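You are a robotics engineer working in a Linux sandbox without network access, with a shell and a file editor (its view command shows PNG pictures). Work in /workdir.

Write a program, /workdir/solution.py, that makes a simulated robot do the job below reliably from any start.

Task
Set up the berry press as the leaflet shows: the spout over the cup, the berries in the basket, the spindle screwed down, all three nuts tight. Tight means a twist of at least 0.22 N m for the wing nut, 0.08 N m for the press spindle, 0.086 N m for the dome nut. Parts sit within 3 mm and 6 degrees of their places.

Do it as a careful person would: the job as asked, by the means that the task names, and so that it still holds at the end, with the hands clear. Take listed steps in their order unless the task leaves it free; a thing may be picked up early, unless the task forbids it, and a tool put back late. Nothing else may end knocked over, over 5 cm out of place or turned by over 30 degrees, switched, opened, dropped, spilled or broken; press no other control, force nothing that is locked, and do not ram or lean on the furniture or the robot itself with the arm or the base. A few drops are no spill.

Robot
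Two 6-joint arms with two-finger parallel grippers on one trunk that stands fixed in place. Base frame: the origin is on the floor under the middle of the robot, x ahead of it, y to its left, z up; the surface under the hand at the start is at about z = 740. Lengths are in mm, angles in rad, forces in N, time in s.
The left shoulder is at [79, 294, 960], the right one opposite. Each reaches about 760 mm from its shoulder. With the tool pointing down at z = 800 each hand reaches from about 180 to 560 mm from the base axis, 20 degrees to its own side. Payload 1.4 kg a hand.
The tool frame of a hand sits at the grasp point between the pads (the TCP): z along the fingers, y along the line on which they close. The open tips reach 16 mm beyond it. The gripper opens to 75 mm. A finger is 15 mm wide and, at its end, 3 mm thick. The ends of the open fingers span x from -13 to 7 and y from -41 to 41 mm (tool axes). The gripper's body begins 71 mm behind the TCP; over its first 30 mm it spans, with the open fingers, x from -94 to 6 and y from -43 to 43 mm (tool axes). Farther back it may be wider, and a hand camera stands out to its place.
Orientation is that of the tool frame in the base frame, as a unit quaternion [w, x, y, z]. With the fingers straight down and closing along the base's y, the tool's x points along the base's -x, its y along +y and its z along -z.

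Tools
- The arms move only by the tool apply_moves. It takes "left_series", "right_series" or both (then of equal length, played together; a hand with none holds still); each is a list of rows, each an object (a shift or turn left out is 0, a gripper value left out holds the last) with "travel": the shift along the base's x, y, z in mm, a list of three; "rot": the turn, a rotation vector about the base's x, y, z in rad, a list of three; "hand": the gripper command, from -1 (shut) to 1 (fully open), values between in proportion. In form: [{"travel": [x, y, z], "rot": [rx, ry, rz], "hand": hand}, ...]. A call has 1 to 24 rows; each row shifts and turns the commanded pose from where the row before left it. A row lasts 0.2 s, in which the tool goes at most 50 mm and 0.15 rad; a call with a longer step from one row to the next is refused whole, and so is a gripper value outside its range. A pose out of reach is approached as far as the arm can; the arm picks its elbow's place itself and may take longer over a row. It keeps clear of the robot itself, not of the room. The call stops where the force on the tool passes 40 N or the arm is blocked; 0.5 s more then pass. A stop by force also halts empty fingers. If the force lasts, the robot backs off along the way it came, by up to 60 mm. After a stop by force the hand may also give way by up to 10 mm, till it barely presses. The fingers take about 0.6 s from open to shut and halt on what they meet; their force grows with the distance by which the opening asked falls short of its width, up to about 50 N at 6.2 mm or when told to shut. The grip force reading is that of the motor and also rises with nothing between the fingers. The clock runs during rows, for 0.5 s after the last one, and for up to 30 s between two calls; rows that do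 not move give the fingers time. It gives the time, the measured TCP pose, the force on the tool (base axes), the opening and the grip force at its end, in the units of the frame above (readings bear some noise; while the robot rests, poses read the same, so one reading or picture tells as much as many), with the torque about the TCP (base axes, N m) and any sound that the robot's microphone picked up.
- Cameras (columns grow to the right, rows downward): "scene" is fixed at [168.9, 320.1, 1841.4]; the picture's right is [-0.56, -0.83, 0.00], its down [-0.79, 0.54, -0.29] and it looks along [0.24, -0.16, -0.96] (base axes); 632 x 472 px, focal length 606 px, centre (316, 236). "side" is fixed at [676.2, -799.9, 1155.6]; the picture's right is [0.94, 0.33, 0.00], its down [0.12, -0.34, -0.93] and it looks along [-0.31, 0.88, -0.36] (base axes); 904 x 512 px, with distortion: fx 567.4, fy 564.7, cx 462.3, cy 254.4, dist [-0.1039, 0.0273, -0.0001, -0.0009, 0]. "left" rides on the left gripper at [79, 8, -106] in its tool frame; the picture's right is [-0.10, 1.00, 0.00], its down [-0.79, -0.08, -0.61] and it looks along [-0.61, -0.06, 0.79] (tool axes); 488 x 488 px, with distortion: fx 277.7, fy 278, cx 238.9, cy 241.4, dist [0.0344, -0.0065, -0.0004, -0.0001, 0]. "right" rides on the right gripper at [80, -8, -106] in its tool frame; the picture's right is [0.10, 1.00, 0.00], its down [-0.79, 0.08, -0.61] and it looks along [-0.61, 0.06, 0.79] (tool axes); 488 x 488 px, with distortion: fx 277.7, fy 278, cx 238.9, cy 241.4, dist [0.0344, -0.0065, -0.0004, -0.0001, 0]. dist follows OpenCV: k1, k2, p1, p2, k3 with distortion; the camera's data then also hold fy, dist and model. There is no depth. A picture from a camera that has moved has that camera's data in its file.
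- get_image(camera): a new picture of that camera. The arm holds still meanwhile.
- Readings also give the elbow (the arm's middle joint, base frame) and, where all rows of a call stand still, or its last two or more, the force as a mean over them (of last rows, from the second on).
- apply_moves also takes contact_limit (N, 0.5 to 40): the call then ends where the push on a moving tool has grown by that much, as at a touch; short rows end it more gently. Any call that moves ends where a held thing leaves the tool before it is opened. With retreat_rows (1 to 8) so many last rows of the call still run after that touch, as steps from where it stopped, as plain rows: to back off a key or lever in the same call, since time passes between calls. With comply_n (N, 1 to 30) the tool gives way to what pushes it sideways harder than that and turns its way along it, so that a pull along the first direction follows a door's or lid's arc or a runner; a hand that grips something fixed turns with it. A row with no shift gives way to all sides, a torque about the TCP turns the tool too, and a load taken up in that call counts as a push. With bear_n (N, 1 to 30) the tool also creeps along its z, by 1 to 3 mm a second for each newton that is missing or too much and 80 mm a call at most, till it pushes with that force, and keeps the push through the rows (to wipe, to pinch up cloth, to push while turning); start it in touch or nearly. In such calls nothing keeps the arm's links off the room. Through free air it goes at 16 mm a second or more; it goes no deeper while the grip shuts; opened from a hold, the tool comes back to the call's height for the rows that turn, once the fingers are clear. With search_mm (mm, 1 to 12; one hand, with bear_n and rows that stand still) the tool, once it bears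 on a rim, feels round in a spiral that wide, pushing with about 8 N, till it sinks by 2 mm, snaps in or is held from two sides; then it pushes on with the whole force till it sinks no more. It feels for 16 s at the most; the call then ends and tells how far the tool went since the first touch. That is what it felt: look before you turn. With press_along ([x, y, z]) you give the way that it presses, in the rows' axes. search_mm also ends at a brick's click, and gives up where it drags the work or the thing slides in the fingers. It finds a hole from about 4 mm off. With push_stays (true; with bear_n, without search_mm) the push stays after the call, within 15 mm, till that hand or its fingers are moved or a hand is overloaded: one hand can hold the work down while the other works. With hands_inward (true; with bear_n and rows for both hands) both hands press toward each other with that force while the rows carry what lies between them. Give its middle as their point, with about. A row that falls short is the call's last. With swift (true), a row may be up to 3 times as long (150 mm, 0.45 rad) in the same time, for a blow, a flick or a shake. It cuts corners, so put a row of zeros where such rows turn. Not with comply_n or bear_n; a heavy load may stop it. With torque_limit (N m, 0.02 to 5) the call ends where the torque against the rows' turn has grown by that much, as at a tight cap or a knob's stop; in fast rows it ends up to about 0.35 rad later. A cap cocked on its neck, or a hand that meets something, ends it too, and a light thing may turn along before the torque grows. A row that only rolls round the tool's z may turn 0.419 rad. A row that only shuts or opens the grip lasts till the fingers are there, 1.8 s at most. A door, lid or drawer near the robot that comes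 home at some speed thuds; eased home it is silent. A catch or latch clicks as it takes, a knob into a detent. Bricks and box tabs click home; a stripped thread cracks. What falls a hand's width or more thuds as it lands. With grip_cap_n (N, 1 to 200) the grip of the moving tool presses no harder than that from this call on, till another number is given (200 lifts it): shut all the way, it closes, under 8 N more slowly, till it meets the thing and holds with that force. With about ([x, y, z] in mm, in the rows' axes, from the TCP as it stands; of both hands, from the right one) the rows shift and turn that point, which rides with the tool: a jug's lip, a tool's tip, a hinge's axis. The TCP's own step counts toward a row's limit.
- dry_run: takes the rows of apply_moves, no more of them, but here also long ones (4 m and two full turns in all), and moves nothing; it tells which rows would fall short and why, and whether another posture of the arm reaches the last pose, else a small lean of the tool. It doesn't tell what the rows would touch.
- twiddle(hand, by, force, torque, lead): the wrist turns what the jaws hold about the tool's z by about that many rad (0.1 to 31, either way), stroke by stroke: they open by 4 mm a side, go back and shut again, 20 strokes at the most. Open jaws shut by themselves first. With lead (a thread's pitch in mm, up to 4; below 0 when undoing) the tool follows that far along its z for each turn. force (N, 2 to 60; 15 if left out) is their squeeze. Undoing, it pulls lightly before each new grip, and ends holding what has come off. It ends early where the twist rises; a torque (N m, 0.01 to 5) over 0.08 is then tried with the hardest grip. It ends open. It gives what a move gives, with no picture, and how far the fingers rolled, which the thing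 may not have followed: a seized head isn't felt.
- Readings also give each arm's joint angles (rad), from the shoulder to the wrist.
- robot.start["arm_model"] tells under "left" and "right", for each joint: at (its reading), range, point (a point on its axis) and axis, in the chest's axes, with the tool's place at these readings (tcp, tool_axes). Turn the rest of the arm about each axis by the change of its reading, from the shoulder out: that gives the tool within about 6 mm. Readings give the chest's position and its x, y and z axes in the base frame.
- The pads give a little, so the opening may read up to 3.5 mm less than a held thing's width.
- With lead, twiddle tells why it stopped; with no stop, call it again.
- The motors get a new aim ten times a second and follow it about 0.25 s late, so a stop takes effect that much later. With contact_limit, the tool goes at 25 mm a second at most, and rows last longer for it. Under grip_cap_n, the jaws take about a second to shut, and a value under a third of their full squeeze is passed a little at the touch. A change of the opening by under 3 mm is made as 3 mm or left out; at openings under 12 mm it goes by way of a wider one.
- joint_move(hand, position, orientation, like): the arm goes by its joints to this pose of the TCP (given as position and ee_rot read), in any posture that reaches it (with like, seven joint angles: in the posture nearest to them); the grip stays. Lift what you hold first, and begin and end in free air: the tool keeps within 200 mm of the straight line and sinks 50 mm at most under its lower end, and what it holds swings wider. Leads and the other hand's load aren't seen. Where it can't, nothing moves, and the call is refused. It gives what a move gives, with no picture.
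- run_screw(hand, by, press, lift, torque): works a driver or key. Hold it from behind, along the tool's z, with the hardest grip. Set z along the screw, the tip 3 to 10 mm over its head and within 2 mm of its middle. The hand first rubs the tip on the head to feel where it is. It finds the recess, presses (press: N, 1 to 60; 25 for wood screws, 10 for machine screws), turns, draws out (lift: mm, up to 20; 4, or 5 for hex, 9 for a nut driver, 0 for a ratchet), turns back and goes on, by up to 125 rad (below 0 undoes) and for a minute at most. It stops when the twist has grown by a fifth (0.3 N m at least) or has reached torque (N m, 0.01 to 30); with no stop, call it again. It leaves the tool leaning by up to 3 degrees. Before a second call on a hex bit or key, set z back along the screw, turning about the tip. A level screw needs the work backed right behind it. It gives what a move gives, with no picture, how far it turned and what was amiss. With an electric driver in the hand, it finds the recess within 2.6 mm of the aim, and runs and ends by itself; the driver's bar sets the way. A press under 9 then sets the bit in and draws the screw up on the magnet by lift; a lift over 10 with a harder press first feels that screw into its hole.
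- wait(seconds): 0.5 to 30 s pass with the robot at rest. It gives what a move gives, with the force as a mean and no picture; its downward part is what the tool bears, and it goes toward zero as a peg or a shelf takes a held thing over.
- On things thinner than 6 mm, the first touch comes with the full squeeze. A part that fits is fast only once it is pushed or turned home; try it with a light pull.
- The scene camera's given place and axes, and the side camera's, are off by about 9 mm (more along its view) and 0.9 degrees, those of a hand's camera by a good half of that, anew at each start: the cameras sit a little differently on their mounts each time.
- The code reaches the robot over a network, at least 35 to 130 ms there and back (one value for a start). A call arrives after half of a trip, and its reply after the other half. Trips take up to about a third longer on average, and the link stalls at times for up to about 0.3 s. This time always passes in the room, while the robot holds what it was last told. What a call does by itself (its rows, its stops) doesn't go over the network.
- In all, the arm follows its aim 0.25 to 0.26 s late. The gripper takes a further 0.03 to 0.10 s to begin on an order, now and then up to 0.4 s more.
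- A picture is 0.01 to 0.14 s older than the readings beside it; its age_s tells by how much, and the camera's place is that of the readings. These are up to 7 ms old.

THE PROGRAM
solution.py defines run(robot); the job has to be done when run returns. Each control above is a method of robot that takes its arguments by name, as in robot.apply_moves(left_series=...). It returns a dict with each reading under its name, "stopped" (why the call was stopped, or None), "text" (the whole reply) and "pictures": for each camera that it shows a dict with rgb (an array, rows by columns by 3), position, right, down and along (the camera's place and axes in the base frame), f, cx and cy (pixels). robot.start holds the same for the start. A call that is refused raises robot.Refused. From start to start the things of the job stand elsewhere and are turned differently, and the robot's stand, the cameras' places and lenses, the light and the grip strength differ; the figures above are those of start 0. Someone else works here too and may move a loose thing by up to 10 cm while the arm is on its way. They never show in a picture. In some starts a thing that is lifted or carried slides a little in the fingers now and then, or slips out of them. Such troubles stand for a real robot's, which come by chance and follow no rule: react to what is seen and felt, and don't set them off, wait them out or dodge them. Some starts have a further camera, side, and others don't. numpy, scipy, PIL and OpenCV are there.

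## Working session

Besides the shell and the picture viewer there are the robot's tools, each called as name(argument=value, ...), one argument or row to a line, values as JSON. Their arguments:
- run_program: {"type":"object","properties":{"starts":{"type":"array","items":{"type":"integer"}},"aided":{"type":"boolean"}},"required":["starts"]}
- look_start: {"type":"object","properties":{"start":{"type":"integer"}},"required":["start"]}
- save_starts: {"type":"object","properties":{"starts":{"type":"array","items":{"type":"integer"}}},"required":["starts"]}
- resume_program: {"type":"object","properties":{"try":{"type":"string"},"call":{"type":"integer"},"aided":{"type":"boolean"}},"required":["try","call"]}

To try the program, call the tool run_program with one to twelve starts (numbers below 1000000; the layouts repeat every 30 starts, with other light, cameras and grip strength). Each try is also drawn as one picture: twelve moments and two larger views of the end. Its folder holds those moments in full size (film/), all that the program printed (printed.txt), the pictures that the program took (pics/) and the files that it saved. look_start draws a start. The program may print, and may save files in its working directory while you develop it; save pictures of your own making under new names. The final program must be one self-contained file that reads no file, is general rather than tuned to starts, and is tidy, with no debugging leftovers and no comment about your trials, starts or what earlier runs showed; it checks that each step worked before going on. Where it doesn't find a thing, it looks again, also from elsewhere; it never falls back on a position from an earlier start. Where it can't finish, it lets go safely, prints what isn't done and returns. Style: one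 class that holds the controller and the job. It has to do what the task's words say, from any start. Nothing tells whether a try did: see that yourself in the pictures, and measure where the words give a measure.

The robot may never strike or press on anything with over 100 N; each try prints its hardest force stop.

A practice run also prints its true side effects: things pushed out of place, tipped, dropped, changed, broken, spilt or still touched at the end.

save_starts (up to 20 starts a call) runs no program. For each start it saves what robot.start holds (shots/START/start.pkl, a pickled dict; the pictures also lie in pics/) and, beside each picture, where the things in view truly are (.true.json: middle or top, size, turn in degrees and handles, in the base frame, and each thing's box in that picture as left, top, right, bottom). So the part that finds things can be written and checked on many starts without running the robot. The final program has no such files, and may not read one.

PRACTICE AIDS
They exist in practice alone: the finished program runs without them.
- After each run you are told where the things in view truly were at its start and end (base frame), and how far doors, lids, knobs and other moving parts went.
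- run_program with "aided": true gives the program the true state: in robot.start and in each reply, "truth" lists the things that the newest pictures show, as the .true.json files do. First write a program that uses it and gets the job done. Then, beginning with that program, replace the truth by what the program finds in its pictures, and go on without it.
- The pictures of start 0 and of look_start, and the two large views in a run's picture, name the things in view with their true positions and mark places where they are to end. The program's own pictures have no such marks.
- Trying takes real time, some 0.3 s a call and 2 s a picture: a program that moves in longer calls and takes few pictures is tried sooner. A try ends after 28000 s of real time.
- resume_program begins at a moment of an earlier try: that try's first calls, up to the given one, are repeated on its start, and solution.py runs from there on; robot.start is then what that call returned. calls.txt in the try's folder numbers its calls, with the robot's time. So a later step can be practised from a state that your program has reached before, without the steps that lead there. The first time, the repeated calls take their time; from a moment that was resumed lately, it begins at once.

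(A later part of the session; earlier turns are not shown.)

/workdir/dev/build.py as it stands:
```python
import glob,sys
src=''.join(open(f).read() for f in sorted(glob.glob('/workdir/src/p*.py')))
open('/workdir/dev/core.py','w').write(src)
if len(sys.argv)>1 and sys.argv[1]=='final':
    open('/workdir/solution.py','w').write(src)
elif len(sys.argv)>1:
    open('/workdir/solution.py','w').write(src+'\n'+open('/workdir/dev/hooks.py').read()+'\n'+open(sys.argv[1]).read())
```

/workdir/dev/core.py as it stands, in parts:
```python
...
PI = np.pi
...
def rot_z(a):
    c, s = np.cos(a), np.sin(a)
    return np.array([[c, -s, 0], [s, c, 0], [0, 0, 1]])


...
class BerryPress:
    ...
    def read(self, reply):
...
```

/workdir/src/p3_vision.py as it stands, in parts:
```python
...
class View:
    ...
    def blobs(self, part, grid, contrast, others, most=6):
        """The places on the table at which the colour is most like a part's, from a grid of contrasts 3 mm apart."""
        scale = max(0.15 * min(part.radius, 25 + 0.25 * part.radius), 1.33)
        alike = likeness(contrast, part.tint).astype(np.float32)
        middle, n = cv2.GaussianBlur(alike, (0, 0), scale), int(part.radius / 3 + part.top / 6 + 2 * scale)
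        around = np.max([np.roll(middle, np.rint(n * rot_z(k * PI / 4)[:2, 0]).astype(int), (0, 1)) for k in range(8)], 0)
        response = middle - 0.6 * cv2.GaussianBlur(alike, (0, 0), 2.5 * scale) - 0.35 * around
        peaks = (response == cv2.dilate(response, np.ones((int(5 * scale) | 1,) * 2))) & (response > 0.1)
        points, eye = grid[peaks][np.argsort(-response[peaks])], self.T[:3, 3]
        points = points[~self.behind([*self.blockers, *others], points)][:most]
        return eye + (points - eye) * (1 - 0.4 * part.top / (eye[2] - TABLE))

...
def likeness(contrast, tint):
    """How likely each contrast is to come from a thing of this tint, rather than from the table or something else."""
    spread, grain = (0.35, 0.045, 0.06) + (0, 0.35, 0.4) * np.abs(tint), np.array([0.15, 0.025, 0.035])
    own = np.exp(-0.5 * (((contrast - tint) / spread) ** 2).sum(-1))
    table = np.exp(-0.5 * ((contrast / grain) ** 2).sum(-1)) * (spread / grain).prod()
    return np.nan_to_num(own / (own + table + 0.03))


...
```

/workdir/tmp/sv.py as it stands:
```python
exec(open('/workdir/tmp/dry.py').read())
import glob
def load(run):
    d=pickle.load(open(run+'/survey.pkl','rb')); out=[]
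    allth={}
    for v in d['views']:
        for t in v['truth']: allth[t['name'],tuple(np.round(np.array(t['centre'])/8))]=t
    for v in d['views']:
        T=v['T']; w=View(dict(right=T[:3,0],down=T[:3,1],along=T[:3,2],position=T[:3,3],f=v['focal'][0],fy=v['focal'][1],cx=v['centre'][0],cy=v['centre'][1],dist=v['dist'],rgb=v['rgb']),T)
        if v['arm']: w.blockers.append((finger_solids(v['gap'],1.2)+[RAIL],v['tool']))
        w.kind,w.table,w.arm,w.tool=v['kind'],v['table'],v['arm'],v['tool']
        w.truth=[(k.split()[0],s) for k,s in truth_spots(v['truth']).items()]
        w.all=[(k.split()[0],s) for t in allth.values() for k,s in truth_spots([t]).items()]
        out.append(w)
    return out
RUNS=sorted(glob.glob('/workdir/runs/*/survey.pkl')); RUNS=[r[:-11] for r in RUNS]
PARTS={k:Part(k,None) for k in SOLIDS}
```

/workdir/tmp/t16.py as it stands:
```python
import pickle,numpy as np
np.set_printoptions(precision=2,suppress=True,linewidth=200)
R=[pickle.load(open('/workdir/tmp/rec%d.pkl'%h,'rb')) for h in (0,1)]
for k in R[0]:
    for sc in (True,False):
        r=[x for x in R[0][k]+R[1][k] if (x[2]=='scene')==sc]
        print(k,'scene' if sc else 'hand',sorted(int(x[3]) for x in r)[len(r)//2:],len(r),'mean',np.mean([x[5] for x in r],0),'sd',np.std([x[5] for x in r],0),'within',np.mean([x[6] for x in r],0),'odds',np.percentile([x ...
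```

```bash
cd /workdir && python3 - <<'E'
p='src/p3_vision.py'; s=open(p).read()
a=s.index('        scale = max(0.15 * min(part.radius'); b=s.index('        peaks = (response ==')
s=s[:a]+'''        scale = max(0.15 * min(part.radius, 25 + 0.25 * part.radius, 2 * part.girth), 1.33)
        alike = likeness(contrast, part.tint).astype(np.float32)
        middle, n = cv2.GaussianBlur(alike, (0, 0), scale), part.radius / 3 + part.top / 6 + scale
        ways = [np.rint(n * rot_z(k * PI / 12)[:2, 0]).astype(int) for k in range(12)]
        through = np.max([np.minimum(np.roll(middle, way, (0, 1)), np.roll(middle, -way, (0, 1))) for way in ways], 0)
        response = middle - 0.5 * cv2.GaussianBlur(alike, (0, 0), 2.5 * scale) - 0.7 * through
'''+s[b:]
s=s.replace("min(part.radius, 25 + 0.25 * part.radius, 2 * part.girth)","(18 if part.kind == \"spindle\" else min(part.radius, 25 + 0.25 * part.radius))")
open(p,'w').write(s)
E
python3 dev/build.py; export OMP_NUM_THREADS=1; python3 tmp/t15.py 0 & python3 tmp/t15.py 1; wait; python3 tmp/t16.py | cut -c1-170
```

```text
spindle scene [5, 6, 7, 7, 8, 14, 15] 14 mean [-0.1  -0.08  0.16] sd [0.08 0.01 0.02] within [0.26 0.06 0.1 ] odds [1.66 3.08]
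spindle hand [2, 2, 2, 2, 3, 3, 3, 4, 4, 4, 4, 4, 4, 5, 5, 6, 7, 7, 99] 37 mean [-0.19 -0.08  0.16] sd [0.08 0.01 0.02] within [0.29 0.06 0.11] odds [0.87 2.92]
wing scene [2, 2, 2, 2, 2, 3, 3, 3, 3, 3, 4, 4, 5] 25 mean [-0.25  0.07 -0.2 ] sd [0.13 0.02 0.04] within [0.22 0.05 0.11] odds [0.89 3.23]
wing hand [1, 1, 1, 1, 1, 1, 1, 1, 1, 1, 1, 1, 1, 1, 1, 1, 1, 1, 1, 1, 1, 1, 1, 1, 1, 1, 1, 2, 2, 2, 2, 2, 2, 2, 2, 2, 2, 2, 2, 2, 2, 3, 3, 3, 3, 3, 5] 94 mean [-0.51  0.
dome scene [1, 2, 2, 2, 2, 3, 3, 3] 15 mean [-0.39  0.11 -0.29] sd [0.07 0.02 0.04] within [0.28 0.08 0.2 ] odds [4.65 6.08]
dome hand [0, 0, 0, 0, 0, 0, 0, 0, 0, 0, 0, 0, 0, 0, 1, 1, 1, 1, 2, 2, 2, 99] 44 mean [-0.44  0.15 -0.48] sd [0.06 0.01 0.05] within [0.27 0.08 0.22] odds [3.42 5.17]
disc scene [0, 0, 0, 0, 0, 1, 2] 14 mean [-0.1   0.07 -0.09] sd [0.09 0.01 0.02] within [0.1  0.02 0.03] odds [1.52 3.89]
disc hand [0, 0, 0, 0, 0, 0, 0, 0, 0, 1, 1, 1] 24 mean [-0.15  0.08 -0.12] sd [0.06 0.01 0.02] within [0.22 0.02 0.05] odds [3.92 6.21]
basket scene [0, 0, 0, 0, 0, 0, 1, 1] 16 mean [-0.2  -0.03  0.06] sd [0.04 0.01 0.01] within [0.22 0.04 0.07] odds [3.62 4.75]
basket hand [2, 3, 3, 3, 4, 5, 5, 9, 10, 12, 13, 99, 99, 99, 99, 99, 99, 99, 99, 99, 99] 42 mean [-0.24 -0.03  0.06] sd [0.09 0.01 0.04] within [0.29 0.05 0.1 ] odds [1.7
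cup scene [0, 0, 0, 0, 0, 0, 0, 1] 16 mean [-0.13 -0.12  0.24] sd [0.06 0.01 0.02] within [0.14 0.03 0.04] odds [6.22 6.9 ]
cup hand [1, 1, 1, 1, 2, 3, 3, 99, 99, 99, 99, 99, 99, 99, 99] 29 mean [-0.17 -0.12  0.25] sd [0.08 0.02 0.03] within [0.22 0.05 0.09] odds [3.99 6.52]
plate scene [1, 1, 1, 1, 1, 1, 1, 1] 16 mean [ 0.24 -0.15  0.27] sd [0.06 0.01 0.01] within [0.27 0.04 0.06] odds [4.78 5.76]
plate hand [0, 0, 0, 0, 0, 0, 0, 0, 0, 0, 0, 0, 0, 1, 1, 1, 2, 2, 3] 38 mean [ 0.04 -0.11  0.22] sd [0.08 0.02 0.03] within [0.27 0.05 0.09] odds [3.22 4.88]
```

```bash
cd /workdir && wc -l src/*.py dev/*.py
```

```text
   236 src/p1_geometry.py
   200 src/p2_models.py
   276 src/p3_vision.py
   136 src/p4_arm.py
   242 src/p5_control.py
   205 src/p6_plan.py
   211 src/p7_handle.py
   110 src/p8_screw.py
   123 src/p9_drag.py
   180 src/pa_survey.py
    48 src/pb_job.py
     7 dev/build.py
    59 dev/cal_finger.py
    27 dev/cal_frame.py
    64 dev/cal_parts.py
  1967 dev/core.py
    67 dev/ex.py
   175 dev/geo.py
   104 dev/hooks.py
    20 dev/mount.py
    13 dev/ovs.py
     9 dev/sheet.py
    32 dev/t_a.py
    14 dev/t_b.py
    45 dev/t_drag.py
    22 dev/t_drag2.py
    17 dev/t_dry.py
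    13 dev/t_env.py
    34 dev/t_s.py
    31 dev/t_sysid.py
     9 dev/t_v.py
    24 dev/vis.py
  4720 total
```

```bash
cd /workdir && cat src/p1_geometry.py src/p2_models.py
```

```text
"""Sets up the berry press as its leaflet shows.

Every part is found by fitting its known edges to the pictures. The same fits calibrate the
hand cameras and the arms' joint readings, and steer each part onto its seat. The frame is
drawn within reach first, and parts that no hand can take straight to it are handed on by
way of the table. Lengths are in mm, angles in rad; poses are 4 x 4 matrices.
"""
from collections import namedtuple
from copy import copy
from itertools import product

import cv2
import numpy as np
from numpy.linalg import inv, norm
from scipy.spatial import ConvexHull

PI = np.pi
DEG = PI / 180
UP = np.array([0.0, 0.0, 1.0])
DOWN = np.diag([-1.0, 1.0, -1.0])
TABLE = 740.0
TABLE_HALF = np.array([320.0, 600.0])
STAND = np.array([163.0, 432.0, 848.0])
WOOD = (0.235, -0.41)


# ---------------------------------------------------------------- poses

def rot_x(a):
    c, s = np.cos(a), np.sin(a)
    return np.array([[1, 0, 0], [0, c, -s], [0, s, c]])


def rot_y(a):
    c, s = np.cos(a), np.sin(a)
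    return np.array([[c, 0, s], [0, 1, 0], [-s, 0, c]])


def rot_z(a):
    c, s = np.cos(a), np.sin(a)
    return np.array([[c, -s, 0], [s, c, 0], [0, 0, 1]])


def rot_exp(vector):
    return cv2.Rodrigues(np.array(vector, float))[0]


def rot_log(R):
    v = np.array([R[2, 1] - R[1, 2], R[0, 2] - R[2, 0], R[1, 0] - R[0, 1]]) / 2
    s, c = norm(v), (np.trace(R) - 1) / 2
    if s < 1e-6:
        return v if c > 0 else cv2.Rodrigues(np.ascontiguousarray(R))[0].ravel()
    return v * np.arctan2(s, c) / s


def rot_nearest(M):
    u, _, v = np.linalg.svd(M)
    return u @ v


def pose(R=None, p=(0, 0, 0)):
    T = np.eye(4)
    if R is not None:
        T[:3, :3] = R
    T[:3, 3] = p
    return T


def flat(x, y, yaw=0.0, z=TABLE):
    """The pose of something that stands upright."""
    return pose(rot_z(yaw), (x, y, z))


def apply(T, points):
    return np.asarray(points, float) @ T[:3, :3].T + T[:3, 3]


def shifted(T, d):
    T = T.copy()
    T[..., :3, 3] += d
    return T


def nudged(T, x):
    """T shifted by x[:3] and turned by x[3:] about its own origin, along the outer axes."""
    return pose(rot_exp(x[3:]) @ T[:3, :3], T[:3, 3] + x[:3])


def offset(T, T0):
    """The x for which nudged(T0, x) is T."""
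    return np.concatenate([T[:3, 3] - T0[:3, 3], rot_log(T[:3, :3] @ T0[:3, :3].T)])


def turned(T, centre, vector):
    R = rot_exp(vector)
    return pose(R @ T[:3, :3], centre + R @ (T[:3, 3] - centre))


def unit(v):
    return v / max(norm(v), 1e-9)


def wrap(a, period=2 * PI):
    return (a + period / 2) % period - period / 2


def yaw_of(T):
    return np.arctan2(T[1, 0], T[0, 0])


def lean_of(T):
    return np.arccos(np.clip(T[2, 2], -1, 1))


def aim(heading, tilt=0.0, roll=0.0):
    """A tool that points down, leans its tips toward the heading and rolls about itself."""
    return rot_z(heading) @ rot_y(-tilt) @ rot_z(roll) @ DOWN


# ---------------------------------------------------------------- solids with visible edges

class Lathe:
    """A solid of revolution. Its profile is a list of (r, z, weight of the circle there)."""

    def __init__(self, profile, T=None, outline=1.0, step=2.0):
        self.profile = np.array(profile, float)
        self.T = pose() if T is None else T
        self.back = inv(self.T)
        self.outline, self.step = outline, step
        self.circles = [np.zeros((0, 7))]
        for r, z, weight in self.profile:
            if r > 0 and weight > 0:
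                n = int(np.clip(2 * PI * r / step, 16, 90))
                c, s = np.cos(np.arange(n) * 2 * PI / n), np.sin(np.arange(n) * 2 * PI / n)
                self.circles.append(np.stack([r * c, r * s, z + 0 * c, -s, c, 0 * c, weight + 0 * c], 1))

    def edges(self, eye):
        """Rows of point, tangent and weight along the circles and the outline."""
        e = apply(self.back, eye)
        rows = list(self.circles)
        for (r0, z0, _), (r1, z1, _) in zip(self.profile, self.profile[1:]):
            if z1 - z0 > 0.9 and self.outline:
                c = (r0 + (r1 - r0) * (e[2] - z0) / (z1 - z0)) / (np.hypot(e[0], e[1]) + 1e-9)
                for side in (1, -1) if abs(c) < 1 else ():
                    u = rot_z(np.arctan2(e[1], e[0]) + side * np.arccos(c))[:, 0]
                    rows.append(line(u * r0 + z0 * UP, u * r1 + z1 * UP, self.outline, self.step))
        rows = np.vstack(rows)
        return np.hstack([apply(self.T, rows[:, :3]), rows[:, 3:6] @ self.T[:3, :3].T, rows[:, 6:]])

    def hides(self, points, eye):
        points = apply(self.back, points)
        rays = apply(self.back, eye) - points
        length = norm(rays, axis=1)
        (x, y, z), (dx, dy, dz) = points.T, rays.T / length
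        hit = np.zeros(len(points), bool)
        with np.errstate(all="ignore"):
            for (r0, z0, _), (r1, z1, _) in zip(self.profile, self.profile[1:]):
                if z0 == z1:
                    t = (z0 - z) / dz
                    r = np.hypot(x + t * dx, y + t * dy)
                    hit |= (t > 0.3) & (t < length) & ((r - r0) * (r - r1) <= 0)
                    continue
                k = (r1 - r0) / (z1 - z0)
                r, dr = r0 + k * (z - z0), k * dz
                a, b = dx * dx + dy * dy - dr * dr, x * dx + y * dy - r * dr
                root = np.sqrt(b * b - a * (x * x + y * y - r * r))
                for t in ((-b - root) / a, (-b + root) / a):
                    h = z + t * dz
                    hit |= (t > 0.3) & (t < length) & ((h - z0) * (h - z1) <= 0)
        return hit

    def distance(self, points):
        x, y, z = apply(self.back, points).T
        spans = np.diff(self.profile[:, :2], axis=0)
        d = np.stack([np.hypot(x, y), z], 1)[:, None] - self.profile[:-1, :2]
        along = np.clip((d * spans).sum(2) / (spans ** 2).sum(1), 0, 1)
        return norm(d - along[..., None] * spans, axis=2).min(1, initial=1e3)


class Hull:
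    """A convex solid, with the rows of its visible edges."""

    def __init__(self, corners, lines=()):
        self.faces = np.unique(ConvexHull(np.array(corners, float)).equations.round(7), axis=0)
        self.rows = np.vstack([np.zeros((0, 7)), *lines])

    def edges(self, eye):
        return self.rows

    def hides(self, points, eye):
        rays = eye - points
        length = norm(rays, axis=1)
        slope = rays / length[:, None] @ self.faces[:, :3].T + 1e-12
        t = (-0.02 - points @ self.faces[:, :3].T - self.faces[:, 3]) / slope
        leave = np.minimum(np.where(slope > 0, t, 1e9).min(1), length)
        return leave - np.maximum(np.where(slope < 0, t, 0).max(1), 0) > 0.2

    def distance(self, points):
        return (points @ self.faces[:, :3].T + self.faces[:, 3]).max(1)


def line(a, b, weight, step, trim=0.0):
    u, length = unit(b - a), norm(b - a) - 2 * trim
    n = int(length / step + 1.4)
    points = a + (trim + (np.arange(n)[:, None] + 0.5) * length / n) * u
    return np.hstack([points, np.tile([*u, weight], (n, 1))])


def prism(polygon, z0, z1, weights, T=None, step=2.0, trim=0.0):
    """weights: of the lower, the upper and the upright edges."""
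    low, high = (apply(pose() if T is None else T, [(x, y, z) for x, y in polygon]) for z in (z0, z1))
    pairs = (zip(low, np.roll(low, 1, 0)), zip(high, np.roll(high, 1, 0)), zip(low, high))
    lines = [line(a, b, w, step, trim) for w, group in zip(weights, pairs) if w for a, b in group]
    return Hull(np.vstack([low, high]), lines)


def box(x0, x1, y0, y1):
    return [(x0, y0), (x1, y0), (x1, y1), (x0, y1)]


def hidden(solids, points, eye):
    hit = np.zeros(len(points), bool)
    for solid in solids:
        hit |= solid.hides(points, eye)
    return hit


def planar(numbers):
    """Complex numbers as points of the plane."""
    return np.stack([numbers.real, numbers.imag], -1)


def outside(corners, points):
    """How far points of the plane lie outside the convex outline with these corners."""
    sides = ConvexHull(corners).equations
    return (points @ sides[:, :2].T + sides[:, 2]).max(-1)

# ---------------------------------------------------------------- the parts and the fingers
# Each part has its origin at the middle of its underside. The frame's origin lies under the
# press axis, with the posts along x and the cup toward -y.

POST_X, POST_TOP, SHOULDER, PLATTER, RING_Y = 80.0, 180.6, 152.7, 52.3, -92.8
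BASE_PLATE = [(-104.5, 59.7), (-104.5, -60), (-40, -127.5), (40, -127.5), (104.5, -60), (104.5, 59.7)]

SOLIDS = {
    "frame": [
        prism(BASE_PLATE, 3.5, 12, (0.3, 1, 0), step=4, trim=12),
        Lathe([(22.6, 15.5, 0.5), (22.6, 12, 0.3)], pose(p=(0, RING_Y, 0)), 0, 3),
        Lathe([(25, 12, 0), (25, 45.4, 0), (56.7, 45.4, 0.5), (56.7, PLATTER, 1), (0, PLATTER, 0)], outline=0),
        *[Lathe([(11, 12, 0), (11, 20.6, 0.5), (6.9, 25.4, 0.3), (6.9, SHOULDER, 1), (3.9, SHOULDER, 0.3),
                 (3.9, POST_TOP, 1), (0, POST_TOP, 0)], pose(p=(x, 0, 0)), step=2.5) for x in (-POST_X, POST_X)]],
    "cup": [Lathe([(0, 0, 0), (20.7, 0, 0.5), (22.5, 30.5, 0), (23.9, 31.5, 0.7), (23.9, 33, 0.7),
                   (21.5, 33.1, 1), (18.5, 3, 0.3), (0, 3, 0)])],
    "pan": [
        Lathe([(0, 0, 0), (49.3, 0, 0.5), (50, 20, 1), (46.9, 20, 1), (46.9, 4.2, 0.5), (3.7, 4.2, 0.5),
               (3.7, 11, 1), (0, 11, 0)], step=2.5),
        prism(box(-7.7, 7.7, -81.5, -50), 2, 12, (0.5, 1, 0), step=1.5)],
    "disc": [Lathe([(5.3, 0, 0.3), (26.5, 0, 0.6), (26.5, 9.2, 1), (5.3, 9.2, 1.5), (5.3, 0, 0)])],
    "basket": [Lathe([(27.1, 0, 0.3), (30, 0, 0.6), (30, 67, 1), (27.1, 67, 1), (27.1, 0, 0)])],
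    "berries": [Lathe([(0, 0, 0), (19, 0, 0.7), (23, 9, 0), (23, 24, 0), (20, 37, 0.3), (0, 41, 0)])],
    "plate": [Lathe([(0, 0, 0), (26.5, 0, 0.5), (26.5, 9, 1), (10, 9.9, 0.6), (10, 32, 1), (0, 32, 0)])],
    "yoke": [
        prism(box(-93.7, 93.7, -11.9, 11.9), 0, 15.5, (0.7, 1, 0.5), step=2.5, trim=1),
        Lathe([(11.9, 15.5, 0.6), (11.9, 20.2, 1), (7.4, 20.2, 1), (7.4, 15.5, 0)], step=1.5),
        *[Lathe([(4.7, 15.6, 1.5)], pose(p=(x, 0, 0))) for x in (-POST_X, POST_X)]],
    "wing": [
        Lathe([(0, 0, 0), (9, 0, 0.7), (9.2, 10.3, 1), (4.4, 10.3, 1), (4.4, 2, 0), (0, 2, 0)], step=1.5),
        *[prism([(8 * s, 2.4), (18.2 * s, 7.6), (20.6 * s, 18.8), (13.5 * s, 21.3), (8.3 * s, 11)], -2, 2,
                (1, 1, 1), pose(rot_x(PI / 2)), 1.5) for s in (-1, 1)]],
    "spindle": [Lathe([(0, 0, 0), (5.3, 0, 1), (6.8, 1.5, 0), (6.8, 44.2, 0.3), (13.1, 44.2, 1), (13.1, 56.1, 1),
                       (3.8, 56.1, 0.3), (3.8, 74, 1), (0, 74, 0)], step=1.5)],
    "handle": [
        Lathe([(4.4, 0, 0.5), (13.9, 0, 1), (13.9, 10, 0.6), (4.4, 10, 1), (4.4, 0, 0)], step=1.5),
        *[Lathe([(3.8, 13, 0), (3.85, 27.1, 0), (5.1, 30.1, 0), (5.1, 36.6, 0), (2.7, 38.5, 0.7), (0, 39, 0)],
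                pose(rot_z(k * PI / 2) @ rot_y(PI / 2), (0, 0, 5.2)), step=1.5) for k in range(4)]],
    "dome": [Lathe([(0, 0, 0), (9.5, 0, 1), (9.5, 7.9, 0.5), (9.05, 8.9, 0), (9.05, 12, 0.3), (6.9, 16, 0.3),
                    (4.6, 19.1, 0.3), (0, 19.1, 0)], step=1.2)],
    "leaflet": [prism([(-96, 0), (97, 0), (60, 265), (50, 265)], -210, 210, (1, 1, 1), pose(rot_z(PI / 2) @ rot_x(PI / 2)), 12)],
    "holder": [Lathe([(0, 0, 0), (28, 0, 0.6), (28, 25.8, 1), (7.8, 25.8, 1), (7.8, 4, 0.2), (0, 4, 0)])],
}

# How much brighter, redder and bluer than the table each kind of thing is on the whole, as logarithms.
STEEL, BRASS = (0, -0.12, 0.22), (-0.43, 0.135, -0.4)
TINTS = {"frame": (-0.66, 0.52, 0.16), "cup": (-0.1, -0.12, 0.25), "pan": STEEL, "disc": (-0.14, 0.07, -0.11),
         "basket": (-0.17, -0.03, 0.08), "berries": (-0.52, 0.43, 0.38), "plate": STEEL, "yoke": (-0.79, 0.56, 0.05),
         "wing": BRASS, "spindle": (-0.12, -0.06, 0.14), "handle": (-0.77, -0.04, 0.14), "dome": BRASS,
         "leaflet": (0.22, -0.04, 0.24), "holder": (-0.9, 0.25, 0.08)}

# The share of a kind's edges that has to show for a match to be more likely right than wrong.
SHARES = {"frame": 0.25, "cup": 0.32, "pan": 0.3, "disc": 0.35, "basket": 0.36, "berries": 0.26, "plate": 0.37, "yoke": 0.27,
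          "wing": 0.3, "spindle": 0.29, "handle": 0.28, "dome": 0.38, "leaflet": 0.17, "holder": 0.28}

# The order in which the kinds are sought in a picture: the plainest first, and together those that may be mixed up.
ROUNDS = [["frame"], ["leaflet"], ["yoke", "holder", "handle", "berries", "pan"], ["cup", "plate", "disc", "wing", "dome"],
          ["basket", "spindle"]]

# Sections of a finger in the tool frame: z and thickness at its front, x, y and z of its back edge.
FINGER = [(15, 2.95, 5.1, 0.06, 15), (8, 4.27, -3.5, 0.04, 14.42), (-2, 6.0, -10.56, 0.15, 7.37),
          (-12, 7.85, -16.35, 0.19, 1.09), (-28, 14.51, -24.57, 0.78, -7.79),
          (-44, 21.21, -32.81, 1.35, -16.75), (-56, 26.01, -40.34, 1.82, -25.32)]
ROBOT = Hull(STAND * list(product((-1, 1), repeat=3)))
RAIL = Hull([(x, y, z) for x in (-94, 9) for y in (-110, 110) for z in (-100, -55)])


def finger_solids(gap, pad=0.0):
    """Both fingers at this opening; with pad, widened by that much to mask what lies near them."""
    solids = []
    for s in (-1, 1):
        cuts = [np.array([(7.09, s * (gap / 2 + thick + pad), z + pad), (xb, s * (gap / 2 + yb - pad), zb + pad),
                          (7.09, s * (gap / 2 + 0.39 - 0.06 * z - pad), z + pad)]) for z, thick, xb, yb, zb in FINGER]
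        if pad:
            cuts.append(cuts[-1] + [(0, 0, -2), (-30, 0, -32), (0, 0, -2)])
            solids += [Hull(np.vstack(cuts[:4])), Hull(np.vstack(cuts[3:]))]
            continue
        for a, b in zip(cuts, cuts[1:]):
            lines = [line(p, q, w, 1.5) for p, q, w in zip(a, b, (1, 1, 0.3))]
            solids.append(Hull(np.vstack([a, b]), lines + [line(a[0], a[2], 3, 1.5)] * (a is cuts[0])))
    return solids


def pinch(point, heading, tilt, depth):
    """The tool's pose that has the middle of the pads at point, and the tips depth below it."""
    R = aim(0, tilt)
    ahead, _, height = R @ np.transpose([(7.1, 0, -20), (7.1, 0, 15.3), (-3.5, 0, 14.4), (-11, 0, 7), (-11, 0, -20)])
    tip = height.argmin()
    level = height[tip] + depth
    middle = np.mean([np.interp(level, height[tip::way], ahead[tip::way]) for way in (1, -1)])
    return pose(rot_z(heading), point) @ pose(R, (-middle, 0, -level))


class Grip:
    """A way to pinch a part as it lies on the table.

    The pads go to one of the points, at one of the headings and tilts (in degrees), and the tips reach
    depth below it; grounded tips then rest on something. The hand comes in open by width + spare.
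    """

    def __init__(self, points, headings, depth, width, spare=22, squeeze=200, grounded=True,
                 tilts=(-25, -12, 0, 15, 25, 35, 42, 48, 52)):
        self.width, self.spare, self.squeeze, self.grounded = width, spare, squeeze, grounded
        self.height, self.open = points[0][2], min(width + spare, 75)
        self.pinches = np.array([pinch(point, np.arctan2(point[1], point[0]) * (width == 3) + heading * DEG, tilt * DEG, depth)
                                 for point in points for heading in headings for tilt in tilts])
        self.grasps = None

    def fits(self, gap):
        """Whether the fingers, shut to this opening, have the part between them."""
        return max(self.width - 5, 0.8) < gap < self.width + 4


FAR = dict(grounded=False, tilts=(25, 40, 48, 53, 57, 60))
RIM = [48.5 * rot_z(a * DEG)[:, 0] + 14 * UP for a in range(-45, 226, 15)]
COLLAR = 12.5

# For each part: how many turns leave it alike, its weight, the grip that sets it in its place,
# and shallow or askew grips that only serve to bring it nearer.
HANDLING = {
    "cup": (24, 0.5, Grip([(0, 0, 22)], [0], 13, 44, 20, 25, False)),
    "pan": (1, 2.1, Grip(RIM, [-90, 90], 7.5, 3, grounded=False)),
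    "disc": (24, 0.2, Grip([(0, 0, 5.5)], [0], 5.5, 53, 20)),
    "basket": (24, 1.5, Grip([(0, 0, 50)], [0], 13, 60, 15, 25, False)),
    "berries": (24, 0.4, Grip([(0, 0, 29)], [0], 6, 46, 24, 5, False)),
    "plate": (24, 0.7, Grip([(0, 0, 21)], [0], 11.5, 20, 18), Grip([(0, 0, 27)], [0], 7, 20, **FAR)),
    "yoke": (2, 4.6, Grip([(x, 0, 9) for x in (0, -30, 30, -60, 60, -84, 84)], [0], 9, 24),
             Grip([(0, 0, 18.5)], range(45, 136, 9), 3, 24, 14, tilts=FAR["tilts"])),
    "wing": (2, 0.2, Grip([(0, 0, 5.5)], [0], 5.5, 18.4), Grip([(0, 0, 5.5)], [-36, -18, 18, 36], 5.5, 18.4, 26),
             Grip([(-16.5, 0, 16)], range(-30, 31, 10), 4, 4, **FAR)),
    "spindle": (24, 1.0, Grip([(COLLAR, 0, 12)], [0, 180], 12, 26, tilts=(-36, -25, -12, 0, 15, 30, 42, 48, 52)),
                Grip([(COLLAR, 0, 12)], [-22, 22, 158, 202], 12, 26, 28),
                Grip([(COLLAR - 1.3, 0, 23)], [*range(-120, -59, 10), *range(60, 121, 10)], 3, 12, **FAR)),
    "handle": (4, 0.5, Grip([(0, 0, 5.5)], [45], 5.5, 27.8, 18)),
    "dome": (24, 0.2, Grip([(0, 0, 6)], [0], 6, 19)),
}

# The leaflet's steps: the part that each one sits on and its place from there, the heights above
# that place at which it enters and at which it is let go, and how far it may lie aside.
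Step = namedtuple("Step", "on place entry release play")
STEPS = {
    "cup": Step(None, (0, RING_Y, 12), 3.5, 0, 1.5),
    "pan": Step(None, (0, 0, PLATTER), 6.3, 0, 1.5),
    "disc": Step("pan", (0, 0, 4), 6.8, 0, 1.5),
    "basket": Step("disc", (0, 0, 0), 9.2, 0, 1.5),
    "berries": Step("basket", (0, 0, 9.2), 58, 37, 5),
    "plate": Step("basket", (0, 0, 50.5), 16.5, 0, 1.5),
    "yoke": Step(None, (0, 0, SHOULDER), POST_TOP - SHOULDER, 0, 1.5),
    "wing 1": Step(None, (-POST_X, 0, SHOULDER + 15.5), 12.4, 7.8, 1.5),
    "wing 2": Step(None, (POST_X, 0, SHOULDER + 15.5), 12.4, 7.8, 1.5),
    "spindle": Step("yoke", (0, 0, -12), 32.2, 24.3, 1.5),
    "handle": Step("spindle", (0, 0, 56.1), 17.9, 0, 1.5),
    "dome": Step("spindle", (0, 0, 66.9), 7.1, 7.1, 1.5),
}

# A thread's pitch, the twist that makes it tight, the height on the part at which the fingers
# turn it, and the opening at which they go round it.
Thread = namedtuple("Thread", "pitch tight grip open")
THREADS = {"wing": Thread(1.25, 0.22, 7, 50), "spindle": Thread(6.0, 0.08, 48, 40), "dome": Thread(1.25, 0.086, 6, 33)}
RESTS = {"spindle": pose(rot_y(81.6 * DEG), (-37, 0, 6.5))}


class Part:
    """A thing on the table. It lies at spot (x, y, yaw), sits at seat in the frame, or is in a hand."""

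    def __init__(self, name, slot):
        self.name, self.kind, self.slot = name, name.split()[0], slot
        self.solids, self.rest = SOLIDS[self.kind], RESTS.get(self.kind, pose())
        self.step, self.enough = STEPS.get(name), {"berries": 0.2, "spindle": 0.25}.get(name, 0.33)
        self.spot = self.seat = None
        self.trust = 0.0
        self.points = np.vstack([solid.edges(np.array([900.0, 300, 0]))[:, :3] for solid in self.solids])
        self.cloud = self.points[::len(self.points) // 90 + 1]
        self.size = norm(self.points, axis=1).max()
        self.top = apply(self.rest, self.points)[:, 2].max()
        self.radius = norm(apply(self.rest, self.points)[:, :2], axis=1).max()
        self.tint = np.array(TINTS[self.kind])
        self.turns, self.weight, *self.grips = HANDLING.get(self.kind, (24 if name == "holder" else 1, 0))
        self.grip = self.grips[0] if self.grips else None
        self.yaws = 1 if self.kind in RESTS else self.turns
        for grip in self.grips:
            n = self.turns if grip is self.grip else self.yaws
            grip.grasps = np.array([pose(rot_z(2 * PI * k / n)) for k in range(n)]) @ (inv(self.rest) @ grip.pinches)[:, None]

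    def footprint(self, T):
        """Evenly spaced points round the outline that the part has from above at the pose T."""
        corners = cv2.convexHull(apply(T, self.points)[:, :2].astype(np.float32))[:, 0] @ (1, 1j)
        corners = np.append(corners, corners[0])
        marks = np.append(0, np.cumsum(np.abs(np.diff(corners))))
        return planar(np.interp(np.linspace(0, marks[-1], int(marks[-1] / 25) + 9)[1:], marks, corners))

    def spot_at(self, T):
        """The spot of the part at the pose T, turned as little from its known spot as its symmetry allows."""
        T, known = T @ inv(self.rest), 0 if self.spot is None else self.spot[2]
        return np.array([*T[:2, 3], known + wrap(yaw_of(T) - known, 2 * PI / self.yaws) * (self.yaws < 24)])

    def lift(self, grip):
        """How far above its hold the hand hovers on the table."""
        return max(45.0, self.top - grip.height + 35)
```

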